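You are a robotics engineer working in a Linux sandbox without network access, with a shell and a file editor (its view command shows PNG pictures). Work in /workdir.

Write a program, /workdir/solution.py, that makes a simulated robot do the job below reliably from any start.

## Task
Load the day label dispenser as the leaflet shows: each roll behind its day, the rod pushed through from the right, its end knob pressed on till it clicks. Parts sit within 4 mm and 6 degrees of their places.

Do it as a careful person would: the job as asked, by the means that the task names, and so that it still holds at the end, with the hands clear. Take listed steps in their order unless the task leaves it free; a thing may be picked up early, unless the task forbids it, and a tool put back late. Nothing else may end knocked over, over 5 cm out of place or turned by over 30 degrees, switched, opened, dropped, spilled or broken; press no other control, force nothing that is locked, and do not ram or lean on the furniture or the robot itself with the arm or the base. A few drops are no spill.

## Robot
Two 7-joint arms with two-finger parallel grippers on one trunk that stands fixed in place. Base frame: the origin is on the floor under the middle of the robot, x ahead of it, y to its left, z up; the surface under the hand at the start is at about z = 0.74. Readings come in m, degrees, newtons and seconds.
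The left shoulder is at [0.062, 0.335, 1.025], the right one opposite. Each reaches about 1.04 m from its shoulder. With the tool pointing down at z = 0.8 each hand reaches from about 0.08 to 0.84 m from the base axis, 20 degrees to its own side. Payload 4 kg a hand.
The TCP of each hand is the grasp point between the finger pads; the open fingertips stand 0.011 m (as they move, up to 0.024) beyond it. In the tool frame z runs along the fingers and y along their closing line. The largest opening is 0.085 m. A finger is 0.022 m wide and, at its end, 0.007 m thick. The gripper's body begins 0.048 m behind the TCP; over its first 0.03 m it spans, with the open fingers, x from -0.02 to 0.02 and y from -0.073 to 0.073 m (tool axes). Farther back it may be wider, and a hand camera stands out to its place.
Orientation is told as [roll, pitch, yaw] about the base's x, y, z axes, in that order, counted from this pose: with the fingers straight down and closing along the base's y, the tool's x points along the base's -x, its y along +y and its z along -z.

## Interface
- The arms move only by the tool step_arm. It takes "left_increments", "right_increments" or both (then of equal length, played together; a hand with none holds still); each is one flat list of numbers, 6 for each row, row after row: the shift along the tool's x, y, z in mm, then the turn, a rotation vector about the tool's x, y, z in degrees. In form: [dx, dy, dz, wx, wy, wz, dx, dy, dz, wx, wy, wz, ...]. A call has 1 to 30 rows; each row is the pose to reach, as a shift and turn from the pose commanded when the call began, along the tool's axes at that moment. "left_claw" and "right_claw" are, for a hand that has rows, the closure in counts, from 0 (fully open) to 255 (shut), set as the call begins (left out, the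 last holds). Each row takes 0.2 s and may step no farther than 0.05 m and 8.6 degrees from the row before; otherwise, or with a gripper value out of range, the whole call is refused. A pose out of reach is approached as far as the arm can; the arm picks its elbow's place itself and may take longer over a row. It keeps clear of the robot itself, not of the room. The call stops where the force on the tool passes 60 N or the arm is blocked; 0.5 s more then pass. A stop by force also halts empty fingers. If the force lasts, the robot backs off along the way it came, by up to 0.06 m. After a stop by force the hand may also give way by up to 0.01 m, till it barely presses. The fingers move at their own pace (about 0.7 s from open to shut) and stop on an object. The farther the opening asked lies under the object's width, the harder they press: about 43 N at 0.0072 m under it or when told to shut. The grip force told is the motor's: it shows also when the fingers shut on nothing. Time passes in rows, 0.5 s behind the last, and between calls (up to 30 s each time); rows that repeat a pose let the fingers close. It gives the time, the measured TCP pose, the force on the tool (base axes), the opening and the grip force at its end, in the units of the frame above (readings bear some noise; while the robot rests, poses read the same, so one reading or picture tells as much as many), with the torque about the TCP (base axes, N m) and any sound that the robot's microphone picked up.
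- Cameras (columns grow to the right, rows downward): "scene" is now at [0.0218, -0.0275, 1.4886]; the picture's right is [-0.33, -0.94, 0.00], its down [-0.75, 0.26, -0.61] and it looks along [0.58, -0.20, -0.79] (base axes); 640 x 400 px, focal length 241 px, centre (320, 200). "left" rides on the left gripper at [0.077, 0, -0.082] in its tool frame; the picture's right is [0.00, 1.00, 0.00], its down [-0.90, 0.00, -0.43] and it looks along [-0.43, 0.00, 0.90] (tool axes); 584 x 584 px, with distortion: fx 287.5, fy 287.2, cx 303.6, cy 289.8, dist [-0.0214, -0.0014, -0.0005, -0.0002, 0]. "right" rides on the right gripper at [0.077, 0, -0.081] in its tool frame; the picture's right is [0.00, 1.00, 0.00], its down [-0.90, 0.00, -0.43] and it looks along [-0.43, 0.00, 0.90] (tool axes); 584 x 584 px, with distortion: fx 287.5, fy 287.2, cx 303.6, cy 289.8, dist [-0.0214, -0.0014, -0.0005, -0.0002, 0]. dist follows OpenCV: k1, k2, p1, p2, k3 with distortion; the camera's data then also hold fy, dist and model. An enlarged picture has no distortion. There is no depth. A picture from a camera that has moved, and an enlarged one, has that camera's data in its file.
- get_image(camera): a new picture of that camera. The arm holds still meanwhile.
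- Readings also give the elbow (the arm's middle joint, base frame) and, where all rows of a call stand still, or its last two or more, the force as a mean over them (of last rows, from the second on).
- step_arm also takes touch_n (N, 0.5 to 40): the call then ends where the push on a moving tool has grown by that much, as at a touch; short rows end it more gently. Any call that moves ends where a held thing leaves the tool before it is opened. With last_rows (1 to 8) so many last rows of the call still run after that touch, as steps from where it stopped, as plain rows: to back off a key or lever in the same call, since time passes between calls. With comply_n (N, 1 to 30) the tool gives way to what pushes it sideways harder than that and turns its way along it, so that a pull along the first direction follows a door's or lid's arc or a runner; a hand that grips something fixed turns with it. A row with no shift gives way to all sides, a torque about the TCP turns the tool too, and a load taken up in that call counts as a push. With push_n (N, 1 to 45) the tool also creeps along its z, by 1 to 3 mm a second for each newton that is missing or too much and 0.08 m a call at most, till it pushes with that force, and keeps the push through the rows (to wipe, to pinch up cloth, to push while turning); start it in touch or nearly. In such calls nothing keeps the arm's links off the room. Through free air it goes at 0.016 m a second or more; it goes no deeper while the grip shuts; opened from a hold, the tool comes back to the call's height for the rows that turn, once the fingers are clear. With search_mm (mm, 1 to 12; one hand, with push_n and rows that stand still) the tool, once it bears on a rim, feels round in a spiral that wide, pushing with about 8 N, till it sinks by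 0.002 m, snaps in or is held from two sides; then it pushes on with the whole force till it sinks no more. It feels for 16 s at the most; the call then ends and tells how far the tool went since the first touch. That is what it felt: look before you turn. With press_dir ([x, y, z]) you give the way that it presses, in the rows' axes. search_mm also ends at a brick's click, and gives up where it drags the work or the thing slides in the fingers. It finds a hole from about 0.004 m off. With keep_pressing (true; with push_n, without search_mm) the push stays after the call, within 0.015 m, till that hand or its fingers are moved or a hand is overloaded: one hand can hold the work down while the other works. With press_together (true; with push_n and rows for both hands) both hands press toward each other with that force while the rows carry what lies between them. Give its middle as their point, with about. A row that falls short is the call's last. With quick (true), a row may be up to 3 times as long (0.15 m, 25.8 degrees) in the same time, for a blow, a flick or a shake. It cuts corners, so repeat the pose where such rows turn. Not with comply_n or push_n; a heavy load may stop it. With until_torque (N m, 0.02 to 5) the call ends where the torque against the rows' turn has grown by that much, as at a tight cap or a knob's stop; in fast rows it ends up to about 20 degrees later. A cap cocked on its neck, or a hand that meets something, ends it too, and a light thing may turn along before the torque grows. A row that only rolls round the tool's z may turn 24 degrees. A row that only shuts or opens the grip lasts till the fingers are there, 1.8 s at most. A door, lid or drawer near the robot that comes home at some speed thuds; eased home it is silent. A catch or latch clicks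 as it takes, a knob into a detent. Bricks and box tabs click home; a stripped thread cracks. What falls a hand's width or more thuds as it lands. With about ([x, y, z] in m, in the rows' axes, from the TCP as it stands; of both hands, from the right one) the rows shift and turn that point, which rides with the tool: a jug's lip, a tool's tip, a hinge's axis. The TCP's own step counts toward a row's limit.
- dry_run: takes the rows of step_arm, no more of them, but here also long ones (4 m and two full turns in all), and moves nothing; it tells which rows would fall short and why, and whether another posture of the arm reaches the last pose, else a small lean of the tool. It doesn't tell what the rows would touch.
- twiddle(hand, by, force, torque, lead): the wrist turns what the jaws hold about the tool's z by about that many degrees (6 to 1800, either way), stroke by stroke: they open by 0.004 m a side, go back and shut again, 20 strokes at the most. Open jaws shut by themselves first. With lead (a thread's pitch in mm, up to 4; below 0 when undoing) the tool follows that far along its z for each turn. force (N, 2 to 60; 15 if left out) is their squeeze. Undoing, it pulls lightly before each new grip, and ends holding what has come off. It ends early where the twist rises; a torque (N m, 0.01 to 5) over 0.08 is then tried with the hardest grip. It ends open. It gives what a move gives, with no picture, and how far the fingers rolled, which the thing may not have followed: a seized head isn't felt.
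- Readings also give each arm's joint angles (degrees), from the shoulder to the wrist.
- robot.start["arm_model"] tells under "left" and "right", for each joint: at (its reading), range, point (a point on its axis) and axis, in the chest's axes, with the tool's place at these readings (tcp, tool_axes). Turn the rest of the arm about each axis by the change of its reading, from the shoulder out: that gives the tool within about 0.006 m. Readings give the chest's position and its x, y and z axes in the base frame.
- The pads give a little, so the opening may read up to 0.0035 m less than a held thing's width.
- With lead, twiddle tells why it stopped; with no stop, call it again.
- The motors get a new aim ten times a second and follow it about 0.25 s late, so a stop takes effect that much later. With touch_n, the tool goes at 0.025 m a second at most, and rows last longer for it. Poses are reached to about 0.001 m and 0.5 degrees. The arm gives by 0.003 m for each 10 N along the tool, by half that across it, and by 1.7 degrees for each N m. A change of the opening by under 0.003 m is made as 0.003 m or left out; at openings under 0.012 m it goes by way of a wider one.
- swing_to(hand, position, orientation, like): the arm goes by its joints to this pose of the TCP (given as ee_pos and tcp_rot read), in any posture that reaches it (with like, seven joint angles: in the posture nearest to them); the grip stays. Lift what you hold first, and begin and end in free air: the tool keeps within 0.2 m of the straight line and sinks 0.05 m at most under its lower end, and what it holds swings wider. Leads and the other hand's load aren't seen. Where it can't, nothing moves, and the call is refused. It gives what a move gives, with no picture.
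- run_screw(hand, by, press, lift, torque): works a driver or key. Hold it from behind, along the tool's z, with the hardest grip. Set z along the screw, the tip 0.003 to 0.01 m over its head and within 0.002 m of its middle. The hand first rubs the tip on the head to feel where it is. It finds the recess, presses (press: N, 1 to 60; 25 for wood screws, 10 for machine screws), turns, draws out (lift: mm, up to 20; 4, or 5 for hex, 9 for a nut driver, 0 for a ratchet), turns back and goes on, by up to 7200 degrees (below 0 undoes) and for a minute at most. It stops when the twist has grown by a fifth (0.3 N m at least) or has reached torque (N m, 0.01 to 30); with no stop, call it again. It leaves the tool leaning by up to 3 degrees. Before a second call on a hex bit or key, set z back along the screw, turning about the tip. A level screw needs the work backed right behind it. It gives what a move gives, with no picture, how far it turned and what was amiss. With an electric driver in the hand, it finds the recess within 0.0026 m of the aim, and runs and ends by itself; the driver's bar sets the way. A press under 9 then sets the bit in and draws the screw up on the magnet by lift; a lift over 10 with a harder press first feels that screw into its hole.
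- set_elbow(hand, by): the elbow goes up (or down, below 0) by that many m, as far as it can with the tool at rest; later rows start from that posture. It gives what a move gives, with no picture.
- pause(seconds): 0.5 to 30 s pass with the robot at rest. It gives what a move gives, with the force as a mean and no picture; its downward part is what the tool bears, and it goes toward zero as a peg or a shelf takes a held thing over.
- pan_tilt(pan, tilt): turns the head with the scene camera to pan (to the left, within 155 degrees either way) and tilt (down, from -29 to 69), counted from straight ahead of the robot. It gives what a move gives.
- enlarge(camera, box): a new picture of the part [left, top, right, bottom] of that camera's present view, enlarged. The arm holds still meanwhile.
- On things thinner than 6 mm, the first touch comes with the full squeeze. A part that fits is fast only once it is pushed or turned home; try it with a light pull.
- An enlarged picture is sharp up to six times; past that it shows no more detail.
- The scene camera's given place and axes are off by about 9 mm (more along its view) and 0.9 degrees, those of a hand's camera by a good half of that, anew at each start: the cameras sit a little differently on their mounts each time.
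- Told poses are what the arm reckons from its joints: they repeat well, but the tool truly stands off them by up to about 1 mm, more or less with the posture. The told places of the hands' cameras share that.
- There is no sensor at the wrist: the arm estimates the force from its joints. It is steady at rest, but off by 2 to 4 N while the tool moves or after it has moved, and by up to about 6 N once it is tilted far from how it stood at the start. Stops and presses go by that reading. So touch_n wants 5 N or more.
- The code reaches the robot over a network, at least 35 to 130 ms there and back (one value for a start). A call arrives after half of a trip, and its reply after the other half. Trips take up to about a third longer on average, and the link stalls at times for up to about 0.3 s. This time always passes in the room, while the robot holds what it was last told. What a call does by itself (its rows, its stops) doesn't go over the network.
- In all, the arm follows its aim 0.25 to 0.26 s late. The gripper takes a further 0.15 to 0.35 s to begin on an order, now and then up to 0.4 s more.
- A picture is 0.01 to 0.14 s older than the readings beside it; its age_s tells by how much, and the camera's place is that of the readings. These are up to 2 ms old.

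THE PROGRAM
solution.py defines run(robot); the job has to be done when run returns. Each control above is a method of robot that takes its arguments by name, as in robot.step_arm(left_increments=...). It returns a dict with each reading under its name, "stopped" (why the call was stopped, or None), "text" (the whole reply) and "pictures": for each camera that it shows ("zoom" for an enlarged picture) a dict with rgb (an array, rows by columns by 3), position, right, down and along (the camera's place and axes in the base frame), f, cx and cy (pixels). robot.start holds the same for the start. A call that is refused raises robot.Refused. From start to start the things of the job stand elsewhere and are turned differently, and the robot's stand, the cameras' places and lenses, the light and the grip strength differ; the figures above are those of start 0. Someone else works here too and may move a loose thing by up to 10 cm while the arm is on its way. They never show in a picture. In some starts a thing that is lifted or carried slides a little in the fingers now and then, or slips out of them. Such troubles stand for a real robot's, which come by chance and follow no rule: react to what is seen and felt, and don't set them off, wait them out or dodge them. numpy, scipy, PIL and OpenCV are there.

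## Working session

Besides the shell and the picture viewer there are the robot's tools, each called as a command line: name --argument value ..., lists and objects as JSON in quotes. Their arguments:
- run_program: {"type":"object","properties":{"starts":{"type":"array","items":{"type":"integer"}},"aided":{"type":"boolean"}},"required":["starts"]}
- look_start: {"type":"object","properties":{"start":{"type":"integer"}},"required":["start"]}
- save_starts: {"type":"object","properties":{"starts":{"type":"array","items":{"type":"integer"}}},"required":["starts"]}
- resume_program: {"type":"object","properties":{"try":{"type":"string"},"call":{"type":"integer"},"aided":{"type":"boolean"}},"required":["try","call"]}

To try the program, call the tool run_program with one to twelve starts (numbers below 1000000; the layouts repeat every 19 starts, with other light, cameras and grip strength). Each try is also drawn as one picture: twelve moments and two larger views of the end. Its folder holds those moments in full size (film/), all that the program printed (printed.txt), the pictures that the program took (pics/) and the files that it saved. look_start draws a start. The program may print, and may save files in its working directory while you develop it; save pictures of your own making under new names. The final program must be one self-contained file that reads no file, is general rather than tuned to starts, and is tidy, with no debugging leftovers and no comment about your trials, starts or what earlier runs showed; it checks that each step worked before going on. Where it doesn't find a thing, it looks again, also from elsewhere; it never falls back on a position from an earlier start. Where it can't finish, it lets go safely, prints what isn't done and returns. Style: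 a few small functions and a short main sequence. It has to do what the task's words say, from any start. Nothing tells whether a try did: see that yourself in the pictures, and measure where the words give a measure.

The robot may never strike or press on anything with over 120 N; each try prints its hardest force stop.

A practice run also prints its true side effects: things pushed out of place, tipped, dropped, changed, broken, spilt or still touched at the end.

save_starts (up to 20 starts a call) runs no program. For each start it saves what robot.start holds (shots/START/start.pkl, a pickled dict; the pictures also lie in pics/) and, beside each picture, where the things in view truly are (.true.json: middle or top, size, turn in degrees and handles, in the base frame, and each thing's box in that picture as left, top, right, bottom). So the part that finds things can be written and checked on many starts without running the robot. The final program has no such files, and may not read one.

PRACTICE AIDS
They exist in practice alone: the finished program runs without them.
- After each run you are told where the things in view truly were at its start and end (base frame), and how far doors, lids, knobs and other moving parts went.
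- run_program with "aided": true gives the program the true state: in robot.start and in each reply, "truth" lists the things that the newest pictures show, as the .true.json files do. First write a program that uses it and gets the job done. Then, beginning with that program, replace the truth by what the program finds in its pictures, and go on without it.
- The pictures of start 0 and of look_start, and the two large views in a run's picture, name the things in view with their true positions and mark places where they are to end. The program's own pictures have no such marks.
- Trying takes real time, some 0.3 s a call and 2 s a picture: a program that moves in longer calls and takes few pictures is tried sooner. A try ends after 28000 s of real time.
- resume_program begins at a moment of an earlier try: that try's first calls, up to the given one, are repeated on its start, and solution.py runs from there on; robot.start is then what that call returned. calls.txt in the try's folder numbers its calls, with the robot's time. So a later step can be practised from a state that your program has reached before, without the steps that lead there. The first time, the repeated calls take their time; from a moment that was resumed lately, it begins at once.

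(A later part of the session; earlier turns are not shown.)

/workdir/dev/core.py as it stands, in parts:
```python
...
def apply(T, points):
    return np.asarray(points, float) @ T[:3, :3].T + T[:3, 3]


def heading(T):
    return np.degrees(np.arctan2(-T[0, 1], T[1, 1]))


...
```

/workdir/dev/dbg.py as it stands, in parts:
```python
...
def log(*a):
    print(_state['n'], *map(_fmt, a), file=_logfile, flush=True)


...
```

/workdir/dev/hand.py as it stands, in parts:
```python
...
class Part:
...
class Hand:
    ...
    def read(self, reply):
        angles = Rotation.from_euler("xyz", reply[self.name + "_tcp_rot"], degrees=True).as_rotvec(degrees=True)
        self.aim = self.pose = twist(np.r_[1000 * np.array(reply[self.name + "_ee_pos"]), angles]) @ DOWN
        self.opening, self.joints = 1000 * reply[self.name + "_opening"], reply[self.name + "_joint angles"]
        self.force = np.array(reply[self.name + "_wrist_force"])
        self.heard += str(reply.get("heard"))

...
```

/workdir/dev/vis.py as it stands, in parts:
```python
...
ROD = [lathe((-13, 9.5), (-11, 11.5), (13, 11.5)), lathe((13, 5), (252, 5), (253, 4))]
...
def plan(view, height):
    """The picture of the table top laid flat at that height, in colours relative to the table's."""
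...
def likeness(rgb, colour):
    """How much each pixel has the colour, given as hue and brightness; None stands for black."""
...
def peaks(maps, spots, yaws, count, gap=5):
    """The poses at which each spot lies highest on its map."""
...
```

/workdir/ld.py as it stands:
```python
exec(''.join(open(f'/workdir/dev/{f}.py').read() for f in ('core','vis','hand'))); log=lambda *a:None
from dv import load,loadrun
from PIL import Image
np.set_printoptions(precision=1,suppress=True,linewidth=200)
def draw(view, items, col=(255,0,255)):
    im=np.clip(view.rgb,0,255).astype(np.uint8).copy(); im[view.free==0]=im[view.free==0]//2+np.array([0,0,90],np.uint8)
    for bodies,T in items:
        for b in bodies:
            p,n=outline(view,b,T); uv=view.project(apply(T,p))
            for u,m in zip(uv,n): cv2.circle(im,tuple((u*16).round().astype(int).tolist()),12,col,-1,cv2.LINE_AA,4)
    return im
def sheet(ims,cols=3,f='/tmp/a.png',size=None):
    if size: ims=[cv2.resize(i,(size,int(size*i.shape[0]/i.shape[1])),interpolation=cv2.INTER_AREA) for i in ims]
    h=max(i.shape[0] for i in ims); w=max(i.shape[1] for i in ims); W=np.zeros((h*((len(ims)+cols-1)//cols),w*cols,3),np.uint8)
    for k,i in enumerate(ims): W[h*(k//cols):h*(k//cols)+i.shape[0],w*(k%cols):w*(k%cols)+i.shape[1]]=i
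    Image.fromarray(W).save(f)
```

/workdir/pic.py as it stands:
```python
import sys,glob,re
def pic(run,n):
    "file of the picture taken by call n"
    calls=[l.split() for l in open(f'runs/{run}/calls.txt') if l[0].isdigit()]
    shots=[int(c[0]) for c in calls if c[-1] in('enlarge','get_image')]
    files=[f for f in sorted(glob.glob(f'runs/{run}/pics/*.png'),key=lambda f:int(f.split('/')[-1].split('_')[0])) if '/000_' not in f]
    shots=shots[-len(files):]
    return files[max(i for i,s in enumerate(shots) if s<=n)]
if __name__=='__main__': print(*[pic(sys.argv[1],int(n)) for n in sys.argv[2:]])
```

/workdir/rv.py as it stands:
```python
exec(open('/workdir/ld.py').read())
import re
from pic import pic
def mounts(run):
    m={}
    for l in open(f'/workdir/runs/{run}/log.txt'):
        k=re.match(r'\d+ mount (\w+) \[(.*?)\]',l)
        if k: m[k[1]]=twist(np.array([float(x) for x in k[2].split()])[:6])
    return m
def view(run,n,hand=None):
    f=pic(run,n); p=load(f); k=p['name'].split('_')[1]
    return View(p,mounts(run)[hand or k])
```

View /tmp/a.png

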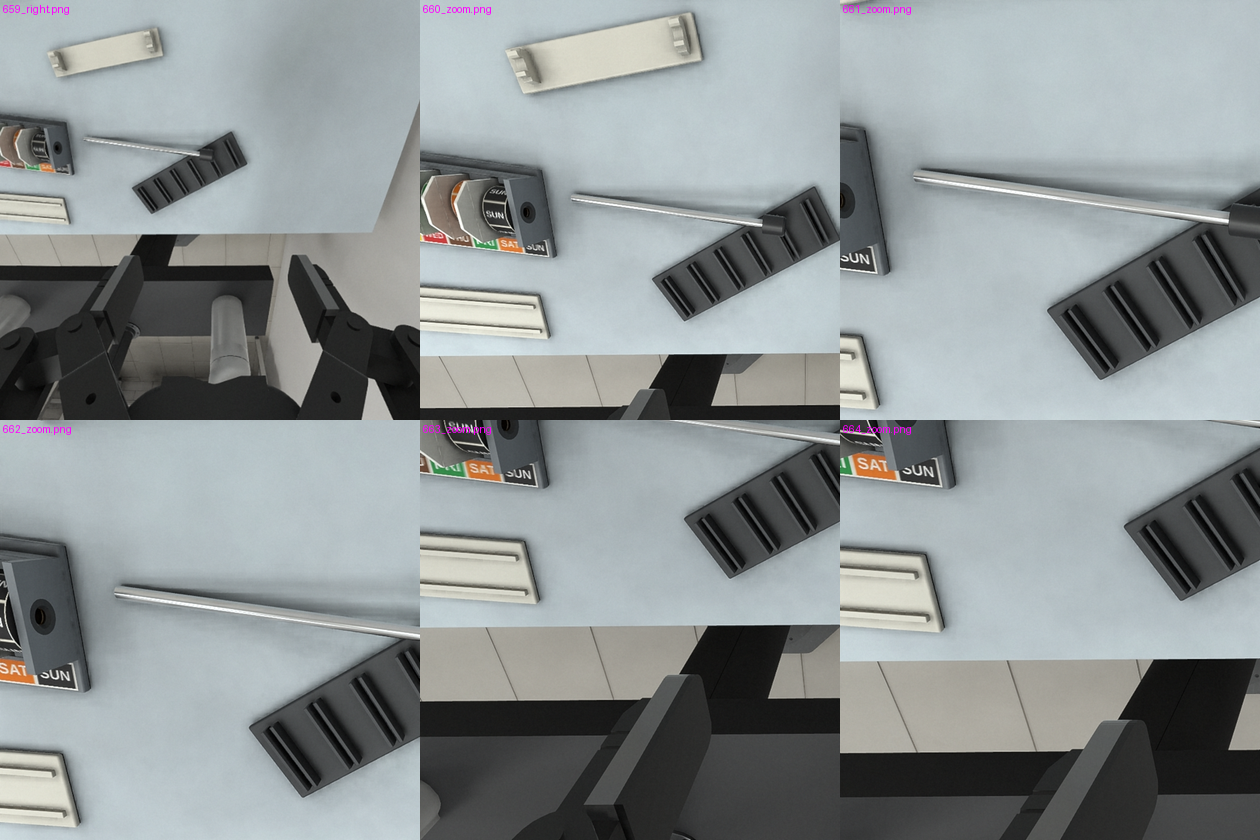

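```bash
cd /workdir && cat > r6.py <<'EOF'
exec(open('rv.py').read())
import ast,time,glob
rod=Part('rod',ROD,[],np.eye(4),23,16)
def find_shafts(rgb):
    edges = np.minimum(cv2.morphologyEx(rgb.mean(2), cv2.MORPH_GRADIENT, np.ones((3, 3))), 0.25)
    line = edges - cv2.medianBlur(cv2.blur(edges,(3,3)), 5)*0
    along=list(range(30,251,20))
    spots=[[0,y,0] for y in along]+[[x,y,0] for x in (-14,14) for y in along[1::2]]+[[0,262,0],[0,0,0]]
    maps=[edges]*len(along)+[-0.7*edges]*(len(along)//2*2)+[-2*edges, cv2.blur(likeness(rgb,None),(7,7))]
    return peaks(maps,spots,np.arange(0,360,1.5),4,12)
def truth(run,n):
    last=None
    for l in open(f'runs/{run}/truth.txt'):
        k,r=l.split(' ',1)
        if int(k)>n: break
        for t in ast.literal_eval(r):
            if t[0]=='dispenser rod': last=t
    return last
cases=[]
for run in sorted(glob.glob('runs/037*')+glob.glob('runs/042*')):
    run=run[5:]
    for l in open(f'runs/{run}/log.txt'):
        if ' DROP rod' in l or (run=='037_start205' and l.startswith('603 hover')):
            n=int(l.split()[0]); calls=[c.split() for c in open(f'runs/{run}/calls.txt') if c[0].isdigit()]
            cases.append((run,[int(c[0]) for c in calls if c[-1]=='get_image' and int(c[0])>n][:3]))
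if __name__=='__main__':
  for run,ns in cases:
    for n in ns:
        v=view(run,n); t=time.time(); Ts=find_shafts(plan(v,12)); tr=truth(run,n)
        print(run,n,round(time.time()-t,1),[int(norm(apply(T,[0,120,12])[:2]-1000*np.array(tr[1][:2]))) for T in Ts],[int(heading(T)) for T in Ts],tr[1],tr[3])
EOF
python r6.py
```

```text
037_start200 380 6.0 [281, 343, 5, 285] [178, 1, 0, -1] [0.657, -0.245, 0.749] 92
037_start200 390 5.9 [284, 369, 278, 404] [177, 1, 177, 0] [0.657, -0.245, 0.749] 92
037_start200 402 5.6 [290, 372, 408, 8] [177, 1, 0, 0] [0.657, -0.245, 0.749] 92
037_start203 419 5.3 [481, 489, 216, 89] [-90, 89, -5, 177] [0.556, -0.209, 0.749] 92
037_start203 423 5.5 [4, 89, 90, 88] [-1, 0, 177, -1] [0.556, -0.209, 0.749] 92
037_start203 430 5.0 [238, 437, 525, 297] [180, -1, 1, 178] [0.556, -0.209, 0.749] 92
037_start205 605 5.3 [364, 419, 7, 255] [-3, 0, 9, -153] [0.795, -0.122, 0.749] 92
037_start205 673 4.8 [473, 436, 512, 194] [-54, -54, -46, -149] [0.794, -0.122, 0.749] 92
037_start206 472 5.6 [343, 491, 296, 347] [-178, -58, -124, -177] [0.818, -0.117, 0.749] 92
037_start206 479 5.8 [310, 342, 274, 597] [-124, -178, -124, -153] [0.818, -0.117, 0.749] 92
037_start206 486 6.3 [342, 302, 266, 463] [-177, -123, -124, -59] [0.818, -0.117, 0.749] 92
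042_start210 495 5.7 [255, 4, 293, 271] [180, -5, 180, 180] [0.664, -0.189, 0.752] 90
042_start210 508 5.9 [4, 104, 141, 55] [-5, 174, 169, -9] [0.664, -0.189, 0.752] 90
042_start210 524 6.0 [343, 326, 378, 4] [3, 180, 3, 21] [0.725, -0.182, 0.767] 90
042_start212 372 5.8 [3, 288, 77, 134] [-9, 0, -5, -5] [0.591, -0.25, 0.752] 90
042_start212 389 6.1 [4, 106, 171, 172] [7, 175, 172, -5] [0.638, -0.277, 0.767] 90
042_start215 606 5.6 [6, 527, 126, 420] [-5, -90, 29, 180] [0.535, -0.165, 0.76] 97
042_start215 619 5.2 [3, 125, 139, 374] [-12, 29, -153, -4] [0.535, -0.165, 0.76] 97
042_start215 632 5.8 [249, 322, 298, 375] [180, 178, -178, -1] [0.535, -0.165, 0.76] 97
042_start216 409 6.6 [466, 492, 347, 536] [1, 0, -1, 0] [0.769, -0.066, 0.767] 90
042_start218 482 6.7 [3, 83, 92, 160] [12, 172, 171, 168] [0.626, -0.099, 0.749] 92
042_start218 495 6.1 [3, 556, 363, 81] [10, -90, 0, 172] [0.626, -0.099, 0.749] 92
042_start218 514 5.2 [570, 112, 151, 4] [180, 172, 172, -5] [0.669, -0.048, 0.767] 90
```

```bash
cd /workdir; cat mk.sh; wc -l dev/*.py; cat dev/core.py
```

```text
cd /workdir; cat dev/core.py dev/vis.py dev/hand.py dev/job.py dev/dbg.py $1 > solution.py; python -m py_compile solution.py && wc -l solution.py
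   84 dev/core.py
   93 dev/dbg.py
   41 dev/drop.py
  286 dev/hand.py
  601 dev/job.py
  150 dev/job0.py
   23 dev/t.py
   25 dev/t2.py
  402 dev/vis.py
 1705 total
"""Loads the day label dispenser: dividers, rolls, rod, end knob.

Lengths are in mm, angles in degrees, poses are 4 x 4 matrices. The dispenser's frame lies on the table under the middle
of the rod, with x away from the day strip and y toward Monday. Every round part has its axis along its own y.
"""
from contextlib import suppress
from copy import copy
from dataclasses import dataclass, replace
from itertools import product

import cv2
import numpy as np
from numpy.linalg import inv, norm
from scipy.ndimage import gaussian_filter1d, map_coordinates
from scipy.optimize import least_squares
from scipy.spatial import ConvexHull
from scipy.spatial.transform import Rotation

TABLE = 740.0
DOWN = np.diag([-1.0, 1.0, -1.0, 1.0])
LEVEL, FREE = (6, 6, 0.5, 0, 0, 8), (8, 8, 8, 12, 12, 12)


class Unfinished(Exception):
    """The job can't go on."""


class Slipped(Exception):
    """A part has left the fingers."""


# ---------------------------------------------------------------- poses

def shift(x=0.0, y=0.0, z=0.0):
    T = np.eye(4)
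    T[:3, 3] = x, y, z
    return T


def turn(x=0.0, y=0.0, z=0.0):
    T = np.eye(4)
    T[:3, :3] = Rotation.from_rotvec([x, y, z], degrees=True).as_matrix()
    return T


def twist(v):
    return shift(*v[:3]) @ turn(*v[3:6])


def untwist(T):
    return np.r_[T[:3, 3], Rotation.from_matrix(T[:3, :3]).as_rotvec(degrees=True)]


def apply(T, points):
    return np.asarray(points, float) @ T[:3, :3].T + T[:3, 3]


def heading(T):
    return np.degrees(np.arctan2(-T[0, 1], T[1, 1]))


def apart(A, B):
    return norm(A[:3, 3] - B[:3, 3])


def unit(v):
    return v / norm(v)


def between(a, b):
    return np.degrees(np.arccos(np.clip(unit(a) @ unit(b), -1, 1)))


def forward(T):
    return T if abs(heading(T)) < 90 else T @ turn(z=180)


def on_table(T):
    return shift(*T[:2, 3], TABLE) @ turn(z=heading(T))


def upright(T):
    """T rolled about its y till its z is uppermost."""
    return T @ turn(y=np.degrees(np.arctan2(T[2, 0], T[2, 2])))
```

```bash
cd /workdir; cat dev/vis.py
```

```text
# ---------------------------------------------------------------- shapes

def box(xs, ys, zs):
    return np.array(list(product(xs, ys, zs)), float)


def lathe(*rings):
    """A body that is round about y, from the (y, radius) of its rings."""
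    return np.array([[r * np.cos(a), y, r * np.sin(a)] for y, r in rings for a in np.arange(24) * np.pi / 12])


def bay(i):
    return (3 - i) * 31.0


def tips(width):
    """How far the fingertips stand beyond the TCP."""
    return np.interp(width, [0, 25, 52, 69, 85], [24.2, 23.9, 20.8, 16.6, 11])


def gripper(width):
    """The fingers and the body as convex pieces in the tool's frame."""
    tip, y = tips(width), width / 2
    joint = box((-15, 15), (y + 1, y + 20), [tip - 40])
    side = [np.r_[joint, box((-12, 12), (y - 1, y + 9), [tip + 1])], np.r_[joint, box((-21, 21), (12, 76), [-75])]]
    return side + [body * [1, -1, 1] for body in side] + [box((-38, 38), (-45, 45), (-78, -68))]


def overlap(points, hulls):
    """How deep the points reach into any of the convex hulls."""
    return max(-(points @ hull.equations[:, :3].T + hull.equations[:, 3]).max(1).min() for hull in hulls)


def filled(bodies):
    return np.concatenate([(body[:, None] * t + body * (1 - t)).reshape(-1, 3) for body in bodies for t in (0.25, 0.5)])


def has_room(T, grip, hulls):
    """Whether the gripper with its camera is clear of the hulls on its way to T, and when it shuts there."""
    ways = [(grip.width, 0)] + [(grip.gape, back) for back in (0, 15, 30, 50)]
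    return all(overlap(apply(T @ shift(z=-back), filled(gripper(width) + [CAMERA])), hulls) < 1.1 for width, back in ways)


DAYS = {"Monday": (220, 1.1), "Tuesday": (48, 1.35), "Wednesday": (1, 1.15), "Thursday": (21, 0.62),
        "Friday": (133, 0.85), "Saturday": (25, 1.35), "Sunday": None}
CAMERA = box((50, 100), (-24, 24), (-110, -70))
STRIP = [box((-60.6, -41.4), (bay(i) - 13.9, bay(i) + 13.9), [10.4]) for i in range(7)]
STRIP_CORNERS = box((-63, -39), (-112, 112), [10.4])
TUB = box((-38, 38), (-113, 113), (10, 33))
DISPENSER = [box((-67, 46), (-115, 115), (0, 12)), box((-39, 39), (-115, 115), (0, 60))]
MARKINGS = [box((-63, -37), (-112, 112), [10.4]), box([-37], (-112, 112), (10, 31))]
MARKINGS += [lathe((y - 3, 14), (y + 3, 14)) + [0, 0, 38] for y in (-110, 110)]
CASE = [box((-65, 44), (-113, 113), (0, 10))] + [body * [side, side, 1] for side in (-1, 1) for body in
                                                 (box((28, 37), (-113, 113), (0, 31.5)), box((-37, 37), (107, 113), (0, 56)))]
TABLE_TOP = box((0, 1500), (-1000, 1000), (TABLE - 100, TABLE - 2))
DIVIDER = [np.r_[box((-32.5, 32.5), (-1.5, 1.5), (-66, -8)), box((-13, 13), (-1.5, 1.5), [10])]]
DIVIDER_EDGE = [np.r_[box([32.5], (-1.5, 1.5), (-66, -8)), box([19], (-1.5, 1.5), [4.5])]]
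HOLE = np.array([0, 0, -38.0])
ROLL = [lathe((-12, 25.8), (12, 25.8))]
KNOB = [lathe((-13, 12), (11, 12), (13, 10))]
ROD = [lathe((-13, 9.5), (-11, 11.5), (13, 11.5)), lathe((13, 5), (252, 5), (253, 4))]
BUSH = [lathe((0, 12))]
STAND = [box((-38, 38), (-22, 22), (-74, -67)), box((-33, 33), (-7, 7), (-74, -52))]
RACK = [box((-33, 33), (-32, 32), (-33.5, -19))]
ROD_REST = [box((-22, 22), (20, 227), (-27, -23))] + [box((-14, 14), (y - 6, y + 6), (-27, 0)) for y in (40, 207)]
KNOB_REST = [box((-16, 16), (-20, 20), (-20, -10))]
LEANS = [shift(z=-66) @ turn(x=angle) @ shift(z=66) for angle in (0, -6, 6)]


# ---------------------------------------------------------------- pictures

class View:
    def __init__(self, picture, mount=np.eye(4)):
        self.told = shift(*1000 * picture["position"])
        axes = np.stack([picture["right"], picture["down"], picture["along"]], 1)
        self.told[:3, :3] = Rotation.from_matrix(axes).as_matrix()
        self.pose = self.told @ mount
        self.f = np.array([picture["f"], picture.get("fy", picture["f"])])
        self.centre = np.array([picture["cx"], picture["cy"]]) - 0.5
        self.dist = np.array(picture.get("dist", np.zeros(5)), float)
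        self.rgb = picture["rgb"].astype(np.float32)
        self.size = np.array(self.rgb.shape[1::-1])
        self.free = np.ones(self.rgb.shape[:2], np.uint8)

    def __iter__(self):
        """One view may stand where several are taken."""
        yield self

    def project(self, points, pose=None):
        q = apply(inv(self.pose if pose is None else pose), points)
        x, y = np.moveaxis(np.clip(q[..., :2] / np.maximum(q[..., 2:], 1.0), -2.5, 2.5), -1, 0)
        k1, k2, p1, p2, _ = self.dist
        r = x * x + y * y
        s = 1 + r * (k1 + r * k2)
        bent = [x * s + 2 * p1 * x * y + p2 * (r + 2 * x * x), y * s + p1 * (r + 2 * y * y) + 2 * p2 * x * y]
        return self.centre + self.f * np.stack(bent, -1)

    def without(self, bodies, T=np.eye(4)):
        """This view with all that lies behind the convex bodies left out."""
        view = copy(self)
        view.free = self.free.copy()
        for body in bodies:
            cv2.fillConvexPoly(view.free, cv2.convexHull(self.project(apply(T, body)).round().astype(np.int32)), 0)
        return view

    def shows(self, uv):
        return cv2.remap(self.free, np.atleast_3d(uv).reshape(len(uv), -1, 2).astype(np.float32), None, cv2.INTER_NEAREST).reshape(uv.shape[:-1]) > 0

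    def sample(self, uv):
        return cv2.remap(self.rgb, uv.astype(np.float32), None, cv2.INTER_LINEAR, borderMode=cv2.BORDER_REPLICATE)


def outline(view, body, T):
    """Points round a convex body's silhouette, with the outward normals that it has there in the picture."""
    uv = view.project(apply(T, body))
    a = cv2.convexHull(uv.astype(np.float32), returnPoints=False)[:, 0]
    b = np.roll(a, -1)
    length = norm(uv[b] - uv[a], axis=1)
    counts = np.where(length > 8, np.maximum(length * np.ptp(body, axis=0).max() ** 0.5 * 8 / length.sum(), 3), 1).astype(int)
    side = np.repeat(np.arange(len(a)), counts)
    t = np.concatenate([(np.arange(n) + 1) / (n + 1) for n in counts])[:, None]
    normal = (uv[b] - uv[a])[:, ::-1] * [1, -1] / (length[:, None] + 1e-9)
    return body[a[side]] * (1 - t) + body[b[side]] * t, normal[side]


def match(view, bodies, T, reach, sign):
    """For each point of the outline the nearest strong edge within reach; sign is 1 for bodies darker than their surround."""
    points, normal = (np.concatenate(part) for part in zip(*(outline(view, body, T) for body in bodies)))
    uv = view.project(apply(T, points))
    seen = view.shows(uv)
    points, uv, normal = points[seen], uv[seen], normal[seen]
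    scale = view.f[0] / np.maximum(apply(inv(view.pose) @ T, points)[:, 2], 20)
    if not len(points):
        return points, uv, normal, scale, scale
    span = np.maximum(reach * scale, 1.5)
    steps = np.arange(-np.ceil(span.max()) - 3, np.ceil(span.max()) + 3.1, 0.5)
    line = uv[:, None] + steps[:, None] * normal[:, None]
    profile = sum(view.sample(line + k * normal[:, None, ::-1] * [1, -1]) for k in (-1.5, 0, 1.5)) / 3
    slope = 2 * gaussian_filter1d(profile, 1.6, axis=1, order=1) / (profile.mean((1, 2), keepdims=True) + 20)
    strength = (slope * sign).max(2) if sign else norm(slope, axis=2)
    crest = (strength >= np.roll(strength, 1, 1)) & (strength > np.roll(strength, -1, 1)) & (np.abs(steps) <= span[:, None])
    merit = crest * np.clip(strength - 0.015, 0, 0.25) ** 0.5 * np.exp(-(steps / span[:, None]) ** 2)
    k = merit.argmax(1).clip(1, len(steps) - 2)
    a, b, c = (strength[np.arange(len(k)), k + d] for d in (-1, 0, 1))
    offset = steps[k] + 0.25 * np.clip((a - c) / (a - 2 * b + c - 1e-9), -2, 2)
    return points, uv + offset[:, None] * normal, normal, scale, merit.max(1)


def fit(views, bodies, T, slack, reaches=(4, 2.5, 1.5, 1), sign=0):
    """The pose near T at which the bodies' outline lies on the pictures' edges, and the share of the outline that does."""
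    slack = np.r_[slack, 0.3]
    free, start, v = np.flatnonzero(slack), T, np.zeros(7)

    def misses(view, points, uv, normal, scale, merit):
        pixels = ((view.project(apply(start @ twist(v), points)) - uv) * normal).sum(1) + v[6]
        return np.where(merit > 0, pixels / np.maximum(scale, 1.5), 99)

    def cost(values):
        v[free] = values
        e = np.concatenate([misses(*edge) for edge in edges]) / (0.25 * reach)
        return np.r_[np.sign(e) * np.sqrt(np.log1p(e * e)), values / slack[free]]

    for reach in reaches:
        edges = [(view, *match(view, bodies, T, reach, sign)) for view in views]
        v[free] = least_squares(cost, v[free], method="lm", xtol=1e-3, ftol=1e-5).x
        T = start @ twist(v)
    miss = np.concatenate([misses(*edge) for edge in edges])
    return T, (np.abs(miss) < 0.5).sum() / max(len(miss), 25)


def best(fits):
    return max(fits, key=lambda found: found[1], default=(None, 0))


def contrast(views, bodies, T, reach, sign):
    merit = np.concatenate([match(view, bodies, T, reach, sign)[4] for view in views])
    return merit.sum() / max(len(merit), 25)


def best_fit(views, bodies, guesses, slack, sign=0):
    starts = sorted(guesses, key=lambda T: -contrast(views, bodies, T, 3, sign))[:3]
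    fits = (fit(views, bodies, T, slack, sign=sign) for T in starts)
    return max(fits, key=lambda found: found[1] + contrast(views, bodies, found[0], 1, sign))


GRID = np.stack(np.meshgrid(np.arange(200.0, 1000, 2.5), np.arange(-720.0, 720, 2.5), indexing="ij"), -1)


def white(pixels):
    grey = pixels.mean(1)
    return np.median(pixels[grey >= np.median(grey)], 0)


def plan(view, height):
    """The picture of the table top laid flat at that height, in colours relative to the table's."""
    uv = view.project(np.dstack([GRID, np.full(GRID.shape[:2], TABLE + height)]))
    rgb, seen = view.sample(uv), view.shows(uv)
    rgb /= white(rgb[seen])
    soft = cv2.blur(rgb, (5, 5))
    bare = seen & (np.ptp(soft, axis=2) < 0.07 * soft.mean(2)) & (soft.mean(2) > 0.7)
    patches = cv2.findContours(bare.astype(np.uint8), cv2.RETR_EXTERNAL, cv2.CHAIN_APPROX_SIMPLE)[0]
    top = np.zeros(seen.shape, np.uint8)
    for contour in sorted(patches, key=cv2.contourArea)[-1:]:
        cv2.fillConvexPoly(top, cv2.convexHull(contour), 1)
    return np.where((seen & (top > 0))[..., None], rgb, 1.0).astype(np.float32)


def likeness(rgb, colour):
    """How much each pixel has the colour, given as hue and brightness; None stands for black."""
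    hue, sat, val = np.moveaxis(cv2.cvtColor(rgb, cv2.COLOR_RGB2HSV), -1, 0)
    if colour is None:
        return np.clip((0.55 - val) / 0.2, 0, 1) * np.clip((0.4 - sat) / 0.15, 0, 1)
    off = (hue - colour[0] + 180) % 360 - 180
    return np.exp(-(off / 14) ** 2 - (np.log((val + 0.01) / colour[1]) / 0.55) ** 2) * np.clip((sat - 0.25) / 0.2, 0, 1)


def tinted(view, colour):
    """The view with each pixel as bright as it is like the colour, and with print filled in."""
    like = likeness(view.rgb / white(view.rgb[view.free > 0]), colour)
    view = copy(view)
    view.rgb = np.dstack([200 * cv2.morphologyEx(np.minimum(like, 0.4), cv2.MORPH_CLOSE, np.ones((15, 15)))] * 3)
    return view


def peaks(maps, spots, yaws, count, gap=5):
    """The poses at which each spot lies highest on its map."""
    top, top_yaw = np.full(GRID.shape[:2], -9.0), np.zeros(GRID.shape[:2])
    for yaw in yaws:
        total = sum(cv2.warpAffine(image, np.array([[1, 0, -y], [0, 1, -x]]), image.shape[::-1])
                    for image, (x, y, _) in zip(maps, apply(turn(z=yaw), spots) / 2.5))
        top_yaw[total > top] = yaw
        top = np.maximum(top, total)
    found, highest = [], top.max()
    while len(found) < count and top.max() > 0.3 * highest:
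        i, j = np.unravel_index(top.argmax(), top.shape)
        found.append(shift(*GRID[i, j], TABLE) @ turn(z=top_yaw[i, j]))
        cv2.circle(top, (int(j), int(i)), gap, -9, -1)
    return found


def fit_strip(view, T, slack=(5, 5, 1, 0, 0, 3)):
    view = view.without([TUB], T)
    guesses = sorted((T @ shift(x, y) for x in range(-9, 10, 3) for y in (-4, 0, 4)), key=lambda G: -contrast(view, STRIP, G, 3, 1))
    return best(fit(view, STRIP, G, slack, (5, 3, 2, 1), 1) for G in guesses[:3])


def find_dispenser(view, slack=(10, 10, 5, 1, 1, 5)):
    rgb = plan(view, 10)
    maps = [cv2.blur(likeness(rgb, colour), (11, 11)) for colour in DAYS.values()]
    return best(fit_strip(view, T @ shift(51), slack) for T in peaks(maps, [[0, bay(i), 0] for i in range(7)], range(0, 360, 3), 4))


def find_patches(like, width):
    """The places of that width that stand higher on the map than all around them."""
    n = round(width / 2.5)
    like = cv2.GaussianBlur(like, (0, 0), n / 4)
    return peaks([like - cv2.dilate(like, cv2.circle(np.zeros((2 * n + 1, 2 * n + 1), np.uint8), (n, n), n, 1))], [[0, 0, 0]], [0], 6, n)


def cover(like, eye, body, poses):
    """For each pose, how much higher the map of the table lies just inside the body's shadow than just outside."""
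    rays = body @ poses[:, :3, :3].transpose(0, 2, 1) + poses[:, None, :3, 3] - eye
    cast = (eye[:2] + rays[..., :2] * (TABLE - eye[2]) / rays[..., 2:] - GRID[0, 0]) / 2.5
    rim = np.take_along_axis(cast, (cast @ lathe((0, 1)).T[::2]).argmax(1)[..., None], 1)
    side = np.roll(rim, -1, 1) - rim
    length = norm(side, axis=2) + 1e-6
    out = 1.5 * side[..., ::-1] * [1, -1] / length[..., None]
    step = sum(-sign * map_coordinates(like, (rim + t * side + sign * out).T, order=1).T for t in (0.17, 0.5, 0.83) for sign in (-1, 1))
    return (step * length).sum(1) / (length.sum(1) + 20)


def tumble(like, eye, spot, body, mark):
    """Likely poses of a body that may lie any way up, with its mark on the ray from the eye to the spot."""
    dice = np.random.default_rng(0)
    poses = np.tile(np.eye(4), (4000, 1, 1))
    poses[:, :3, :3] = turns = Rotation.random(4000, dice).as_matrix()
    heights = dice.uniform(-70, 85, 4000).clip(0) - ((body - mark) @ turns[:, 2].T).min(0)
    poses[:, :3, 3] = spot + (eye - spot) * heights[:, None] / (eye[2] - TABLE) - turns @ mark
    poses = poses[cover(like, eye, body, poses).argsort()[-30:]]
    for size in (1, 0.7, 0.4):
        nudges = np.array([twist(v) for v in dice.normal(0, size, (60, 6)) * [3, 3, 3, 7, 7, 7]] + [np.eye(4)])
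        tried = poses[:, None] @ shift(*mark) @ nudges @ shift(*-mark)
        scores = cover(like, eye, body, tried.reshape(-1, 4, 4)).reshape(30, -1)
        poses = tried[np.arange(30), scores.argmax(1)]
    return poses[scores.max(1).argsort()[:-13:-1]]


def find_strays(view, part):
    """Yields likely poses for each place that looks like the part; a divider shows by the dark hole in its bright face."""
    rgb, eye = plan(view, 0), view.pose[:3, 3]
    if part.bodies is DIVIDER:
        for T in find_patches(-rgb.min(2), 15):
            face = np.median(rgb[np.abs(norm(GRID - T[:2, 3], axis=2) - 15) < 2], 0)
            yield tumble(np.exp(-(norm(rgb / face - 1, axis=2) / 0.25) ** 2), eye, T[:3, 3], DIVIDER[0], HOLE)
    else:
        like = likeness(rgb, part.colour)
        for T in find_patches(like, 1.1 * part.width):
            yield tumble(like, eye, T[:3, 3], part.bodies[0], np.zeros(3))


def find_stand(view):
    dark = likeness(plan(view, 8), None)
    bar = cv2.blur(dark, (25, 25)) - cv2.blur(dark, (51, 51))
    return peaks([bar] * 7, [[0, y, 0] for y in range(-105, 106, 35)], range(-90, 90, 3), 1)


def colour_at(view, T):
    """The day's colour that prevails on the roll at T."""
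    near = norm(GRID - T[:2, 3], axis=2) < 20
    rgb = plan(view, T[2, 3] - TABLE + 12)[near][None]
    return max(DAYS.values(), key=lambda colour: likeness(rgb, colour).sum())


def fit_held_divider(view, T):
    """The camera sees a held divider edge-on: its sides, and its outermost corner against the dark dispenser."""
    T, support = fit(view, DIVIDER_EDGE, T, (0, 1, 0, 0.5, 0, 0), sign=-1)
    corner = -66 if apply(inv(T), view.pose[:3, 3])[0] > 32.5 else -8
    slides = np.arange(-15, 15, 0.1)
    level = view.sample(view.project(apply(T, box(32.3 + slides, [0], [corner])))[None])[0].mean(1)
    return T @ shift(slides[gaussian_filter1d(level, 2, order=1).argmin()]), support


def fit_droop(view, T):
    """The camera sees a held rod from behind: its tip lies at the first sharp change along its back."""
    poses = [T @ turn(x=angle) for angle in np.arange(-10, 7, 0.025)]
    uv = view.project([apply(G, box(np.arange(-1.5, 1.6, 0.25), [252], [4.9])) for G in poses])
    change = norm(gaussian_filter1d(np.log(view.sample(uv).mean(1) + 10), 4, axis=0, order=1), axis=1) * view.shows(uv).all(1)
    first = (change > 0.012).argmax()
    return poses[first + change[first:first + 12].argmax()]


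def fit_held_rod(view, tip, T):
    """Finds the head, then the droop from the enlarged tip, and the sideways turn from the shaft."""
    head, _ = best_fit(view, ROD[:1], [T @ shift(0, y, z) for y, z in product(range(-8, 9, 4), repeat=2)], (0.5, 2, 2, 1, 0, 0))
    T = fit_droop(tip, shift(*(head - T)[:3, 3]) @ T)
    T, support = best_fit(view, ROD, [T @ turn(z=yaw) for yaw in (-0.6, 0, 0.6)], (0.5, 1, 1, 0, 0, 1))
    return fit_droop(tip, T), support


def facing(view, T):
    """The cosine of the angle between a part's y and the way to the camera."""
    return unit(apply(inv(T), view.pose[:3, 3]))[1]


def details(view, part, T):
    """A part's bodies with the rims of the face that it turns to the camera."""
    cosine = facing(view, T)
    if part.bodies is ROLL and abs(cosine) > 0.2:
        return ROLL + [lathe((12 * np.sign(cosine), radius)) for radius in (25.8, 14)]
    if part.bodies is KNOB and abs(cosine) > 0.2:
        return KNOB + ([lathe((11, 12)), lathe((13, 10))] if cosine > 0 else [lathe((-13, 12)), lathe((-13, 5.3))])
    if part.bodies is DIVIDER and abs(cosine) > 0.4:
        return DIVIDER + [lathe((1.5 * np.sign(cosine), 6.5)) + HOLE]
    return part.bodies


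def measure(views, part, guesses, slack):
    """The best fit of a part. A divider counts only with a bright and even face, the rod mostly by its dark head."""
    view, standing = next(iter(views)), part.bodies is DIVIDER and not all(slack)
    T, support = best_fit(views, DIVIDER if standing else details(view, part, guesses[0]), guesses, slack, -standing)
    if part.bodies is DIVIDER:
        face = view.sample(view.project(apply(T, box((-25, -13, 13, 25), [0], (-55, -40, -27, -14))))[None])[0]
        even = abs(facing(view, T)) < 0.4 or np.median(norm(face / np.median(face, 0) - 1, axis=1)) < 0.35
        support *= even and np.median(face) > 0.48 * np.percentile(view.rgb, 80)
    if part.bodies is ROD:
        support = min(support + 0.25, fit(views, ROD[:1], T, (2, 2, 0, 0, 0, 1), (2.5, 1.5), 1)[1])
    return T, support


def printed(view, T):
    """Whether the top of a roll at T shows print."""
    arc = np.radians(np.arange(-45, 45, 2.0))
    lines = np.array([[[25.8 * np.sin(a), y, 25.8 * np.cos(a)] for a in arc] for y in (-2, 0, 2)])
    rgb = view.sample(view.project(apply(T, lines)))
    steps = np.abs(rgb[:, 2:] - rgb[:, :-2]).max(2)
    log('print', np.percentile(steps, 92) / rgb.mean())
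    return np.percentile(steps, 92) > 0.5 * rgb.mean()


def measure_tinted(views, part, guesses):
    """Fits a round part to its colour first, then to the pictures' edges with either end forward."""
    T, share = best_fit([tinted(view, part.colour) for view in views], part.bodies, guesses, FREE, -1)
    T, support = best(fit(views, details(views[0], part, G), G, (1, 1, 1, 3, 3, 3), (1.5, 1)) for G in (T, T @ turn(z=180)))
    return T, (share + support) / 2


def measure_fallen(views, part, T, ray):
    """Searches ever more widely round a pose that was seen along the ray."""
    dice, fits = np.random.default_rng(0), []
    angles = [3, 3, 0.5] if part.bodies is ROD else [8, 8, 6]
    for spread in (0.4, 1, 2, 3, 4, 1):
        middle = part.corners(T).mean(0)
        nudges = dice.normal(0, spread, (100, 7)) * [1, 1, 1, *angles, 6]
        guesses = [shift(*middle + v[6] * ray) @ twist(v) @ shift(*-middle) @ T for v in nudges]
        guesses = [shift(z=max(TABLE - part.corners(G)[:, 2].min(), 0)) @ G for G in guesses]
        fits.append(measure_tinted(views, part, guesses) if part.bodies is ROLL or part.bodies is KNOB else measure(views, part, guesses, FREE))
        T, support = best(fits)
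        if support > 0.9:
            break
    return T, support
```

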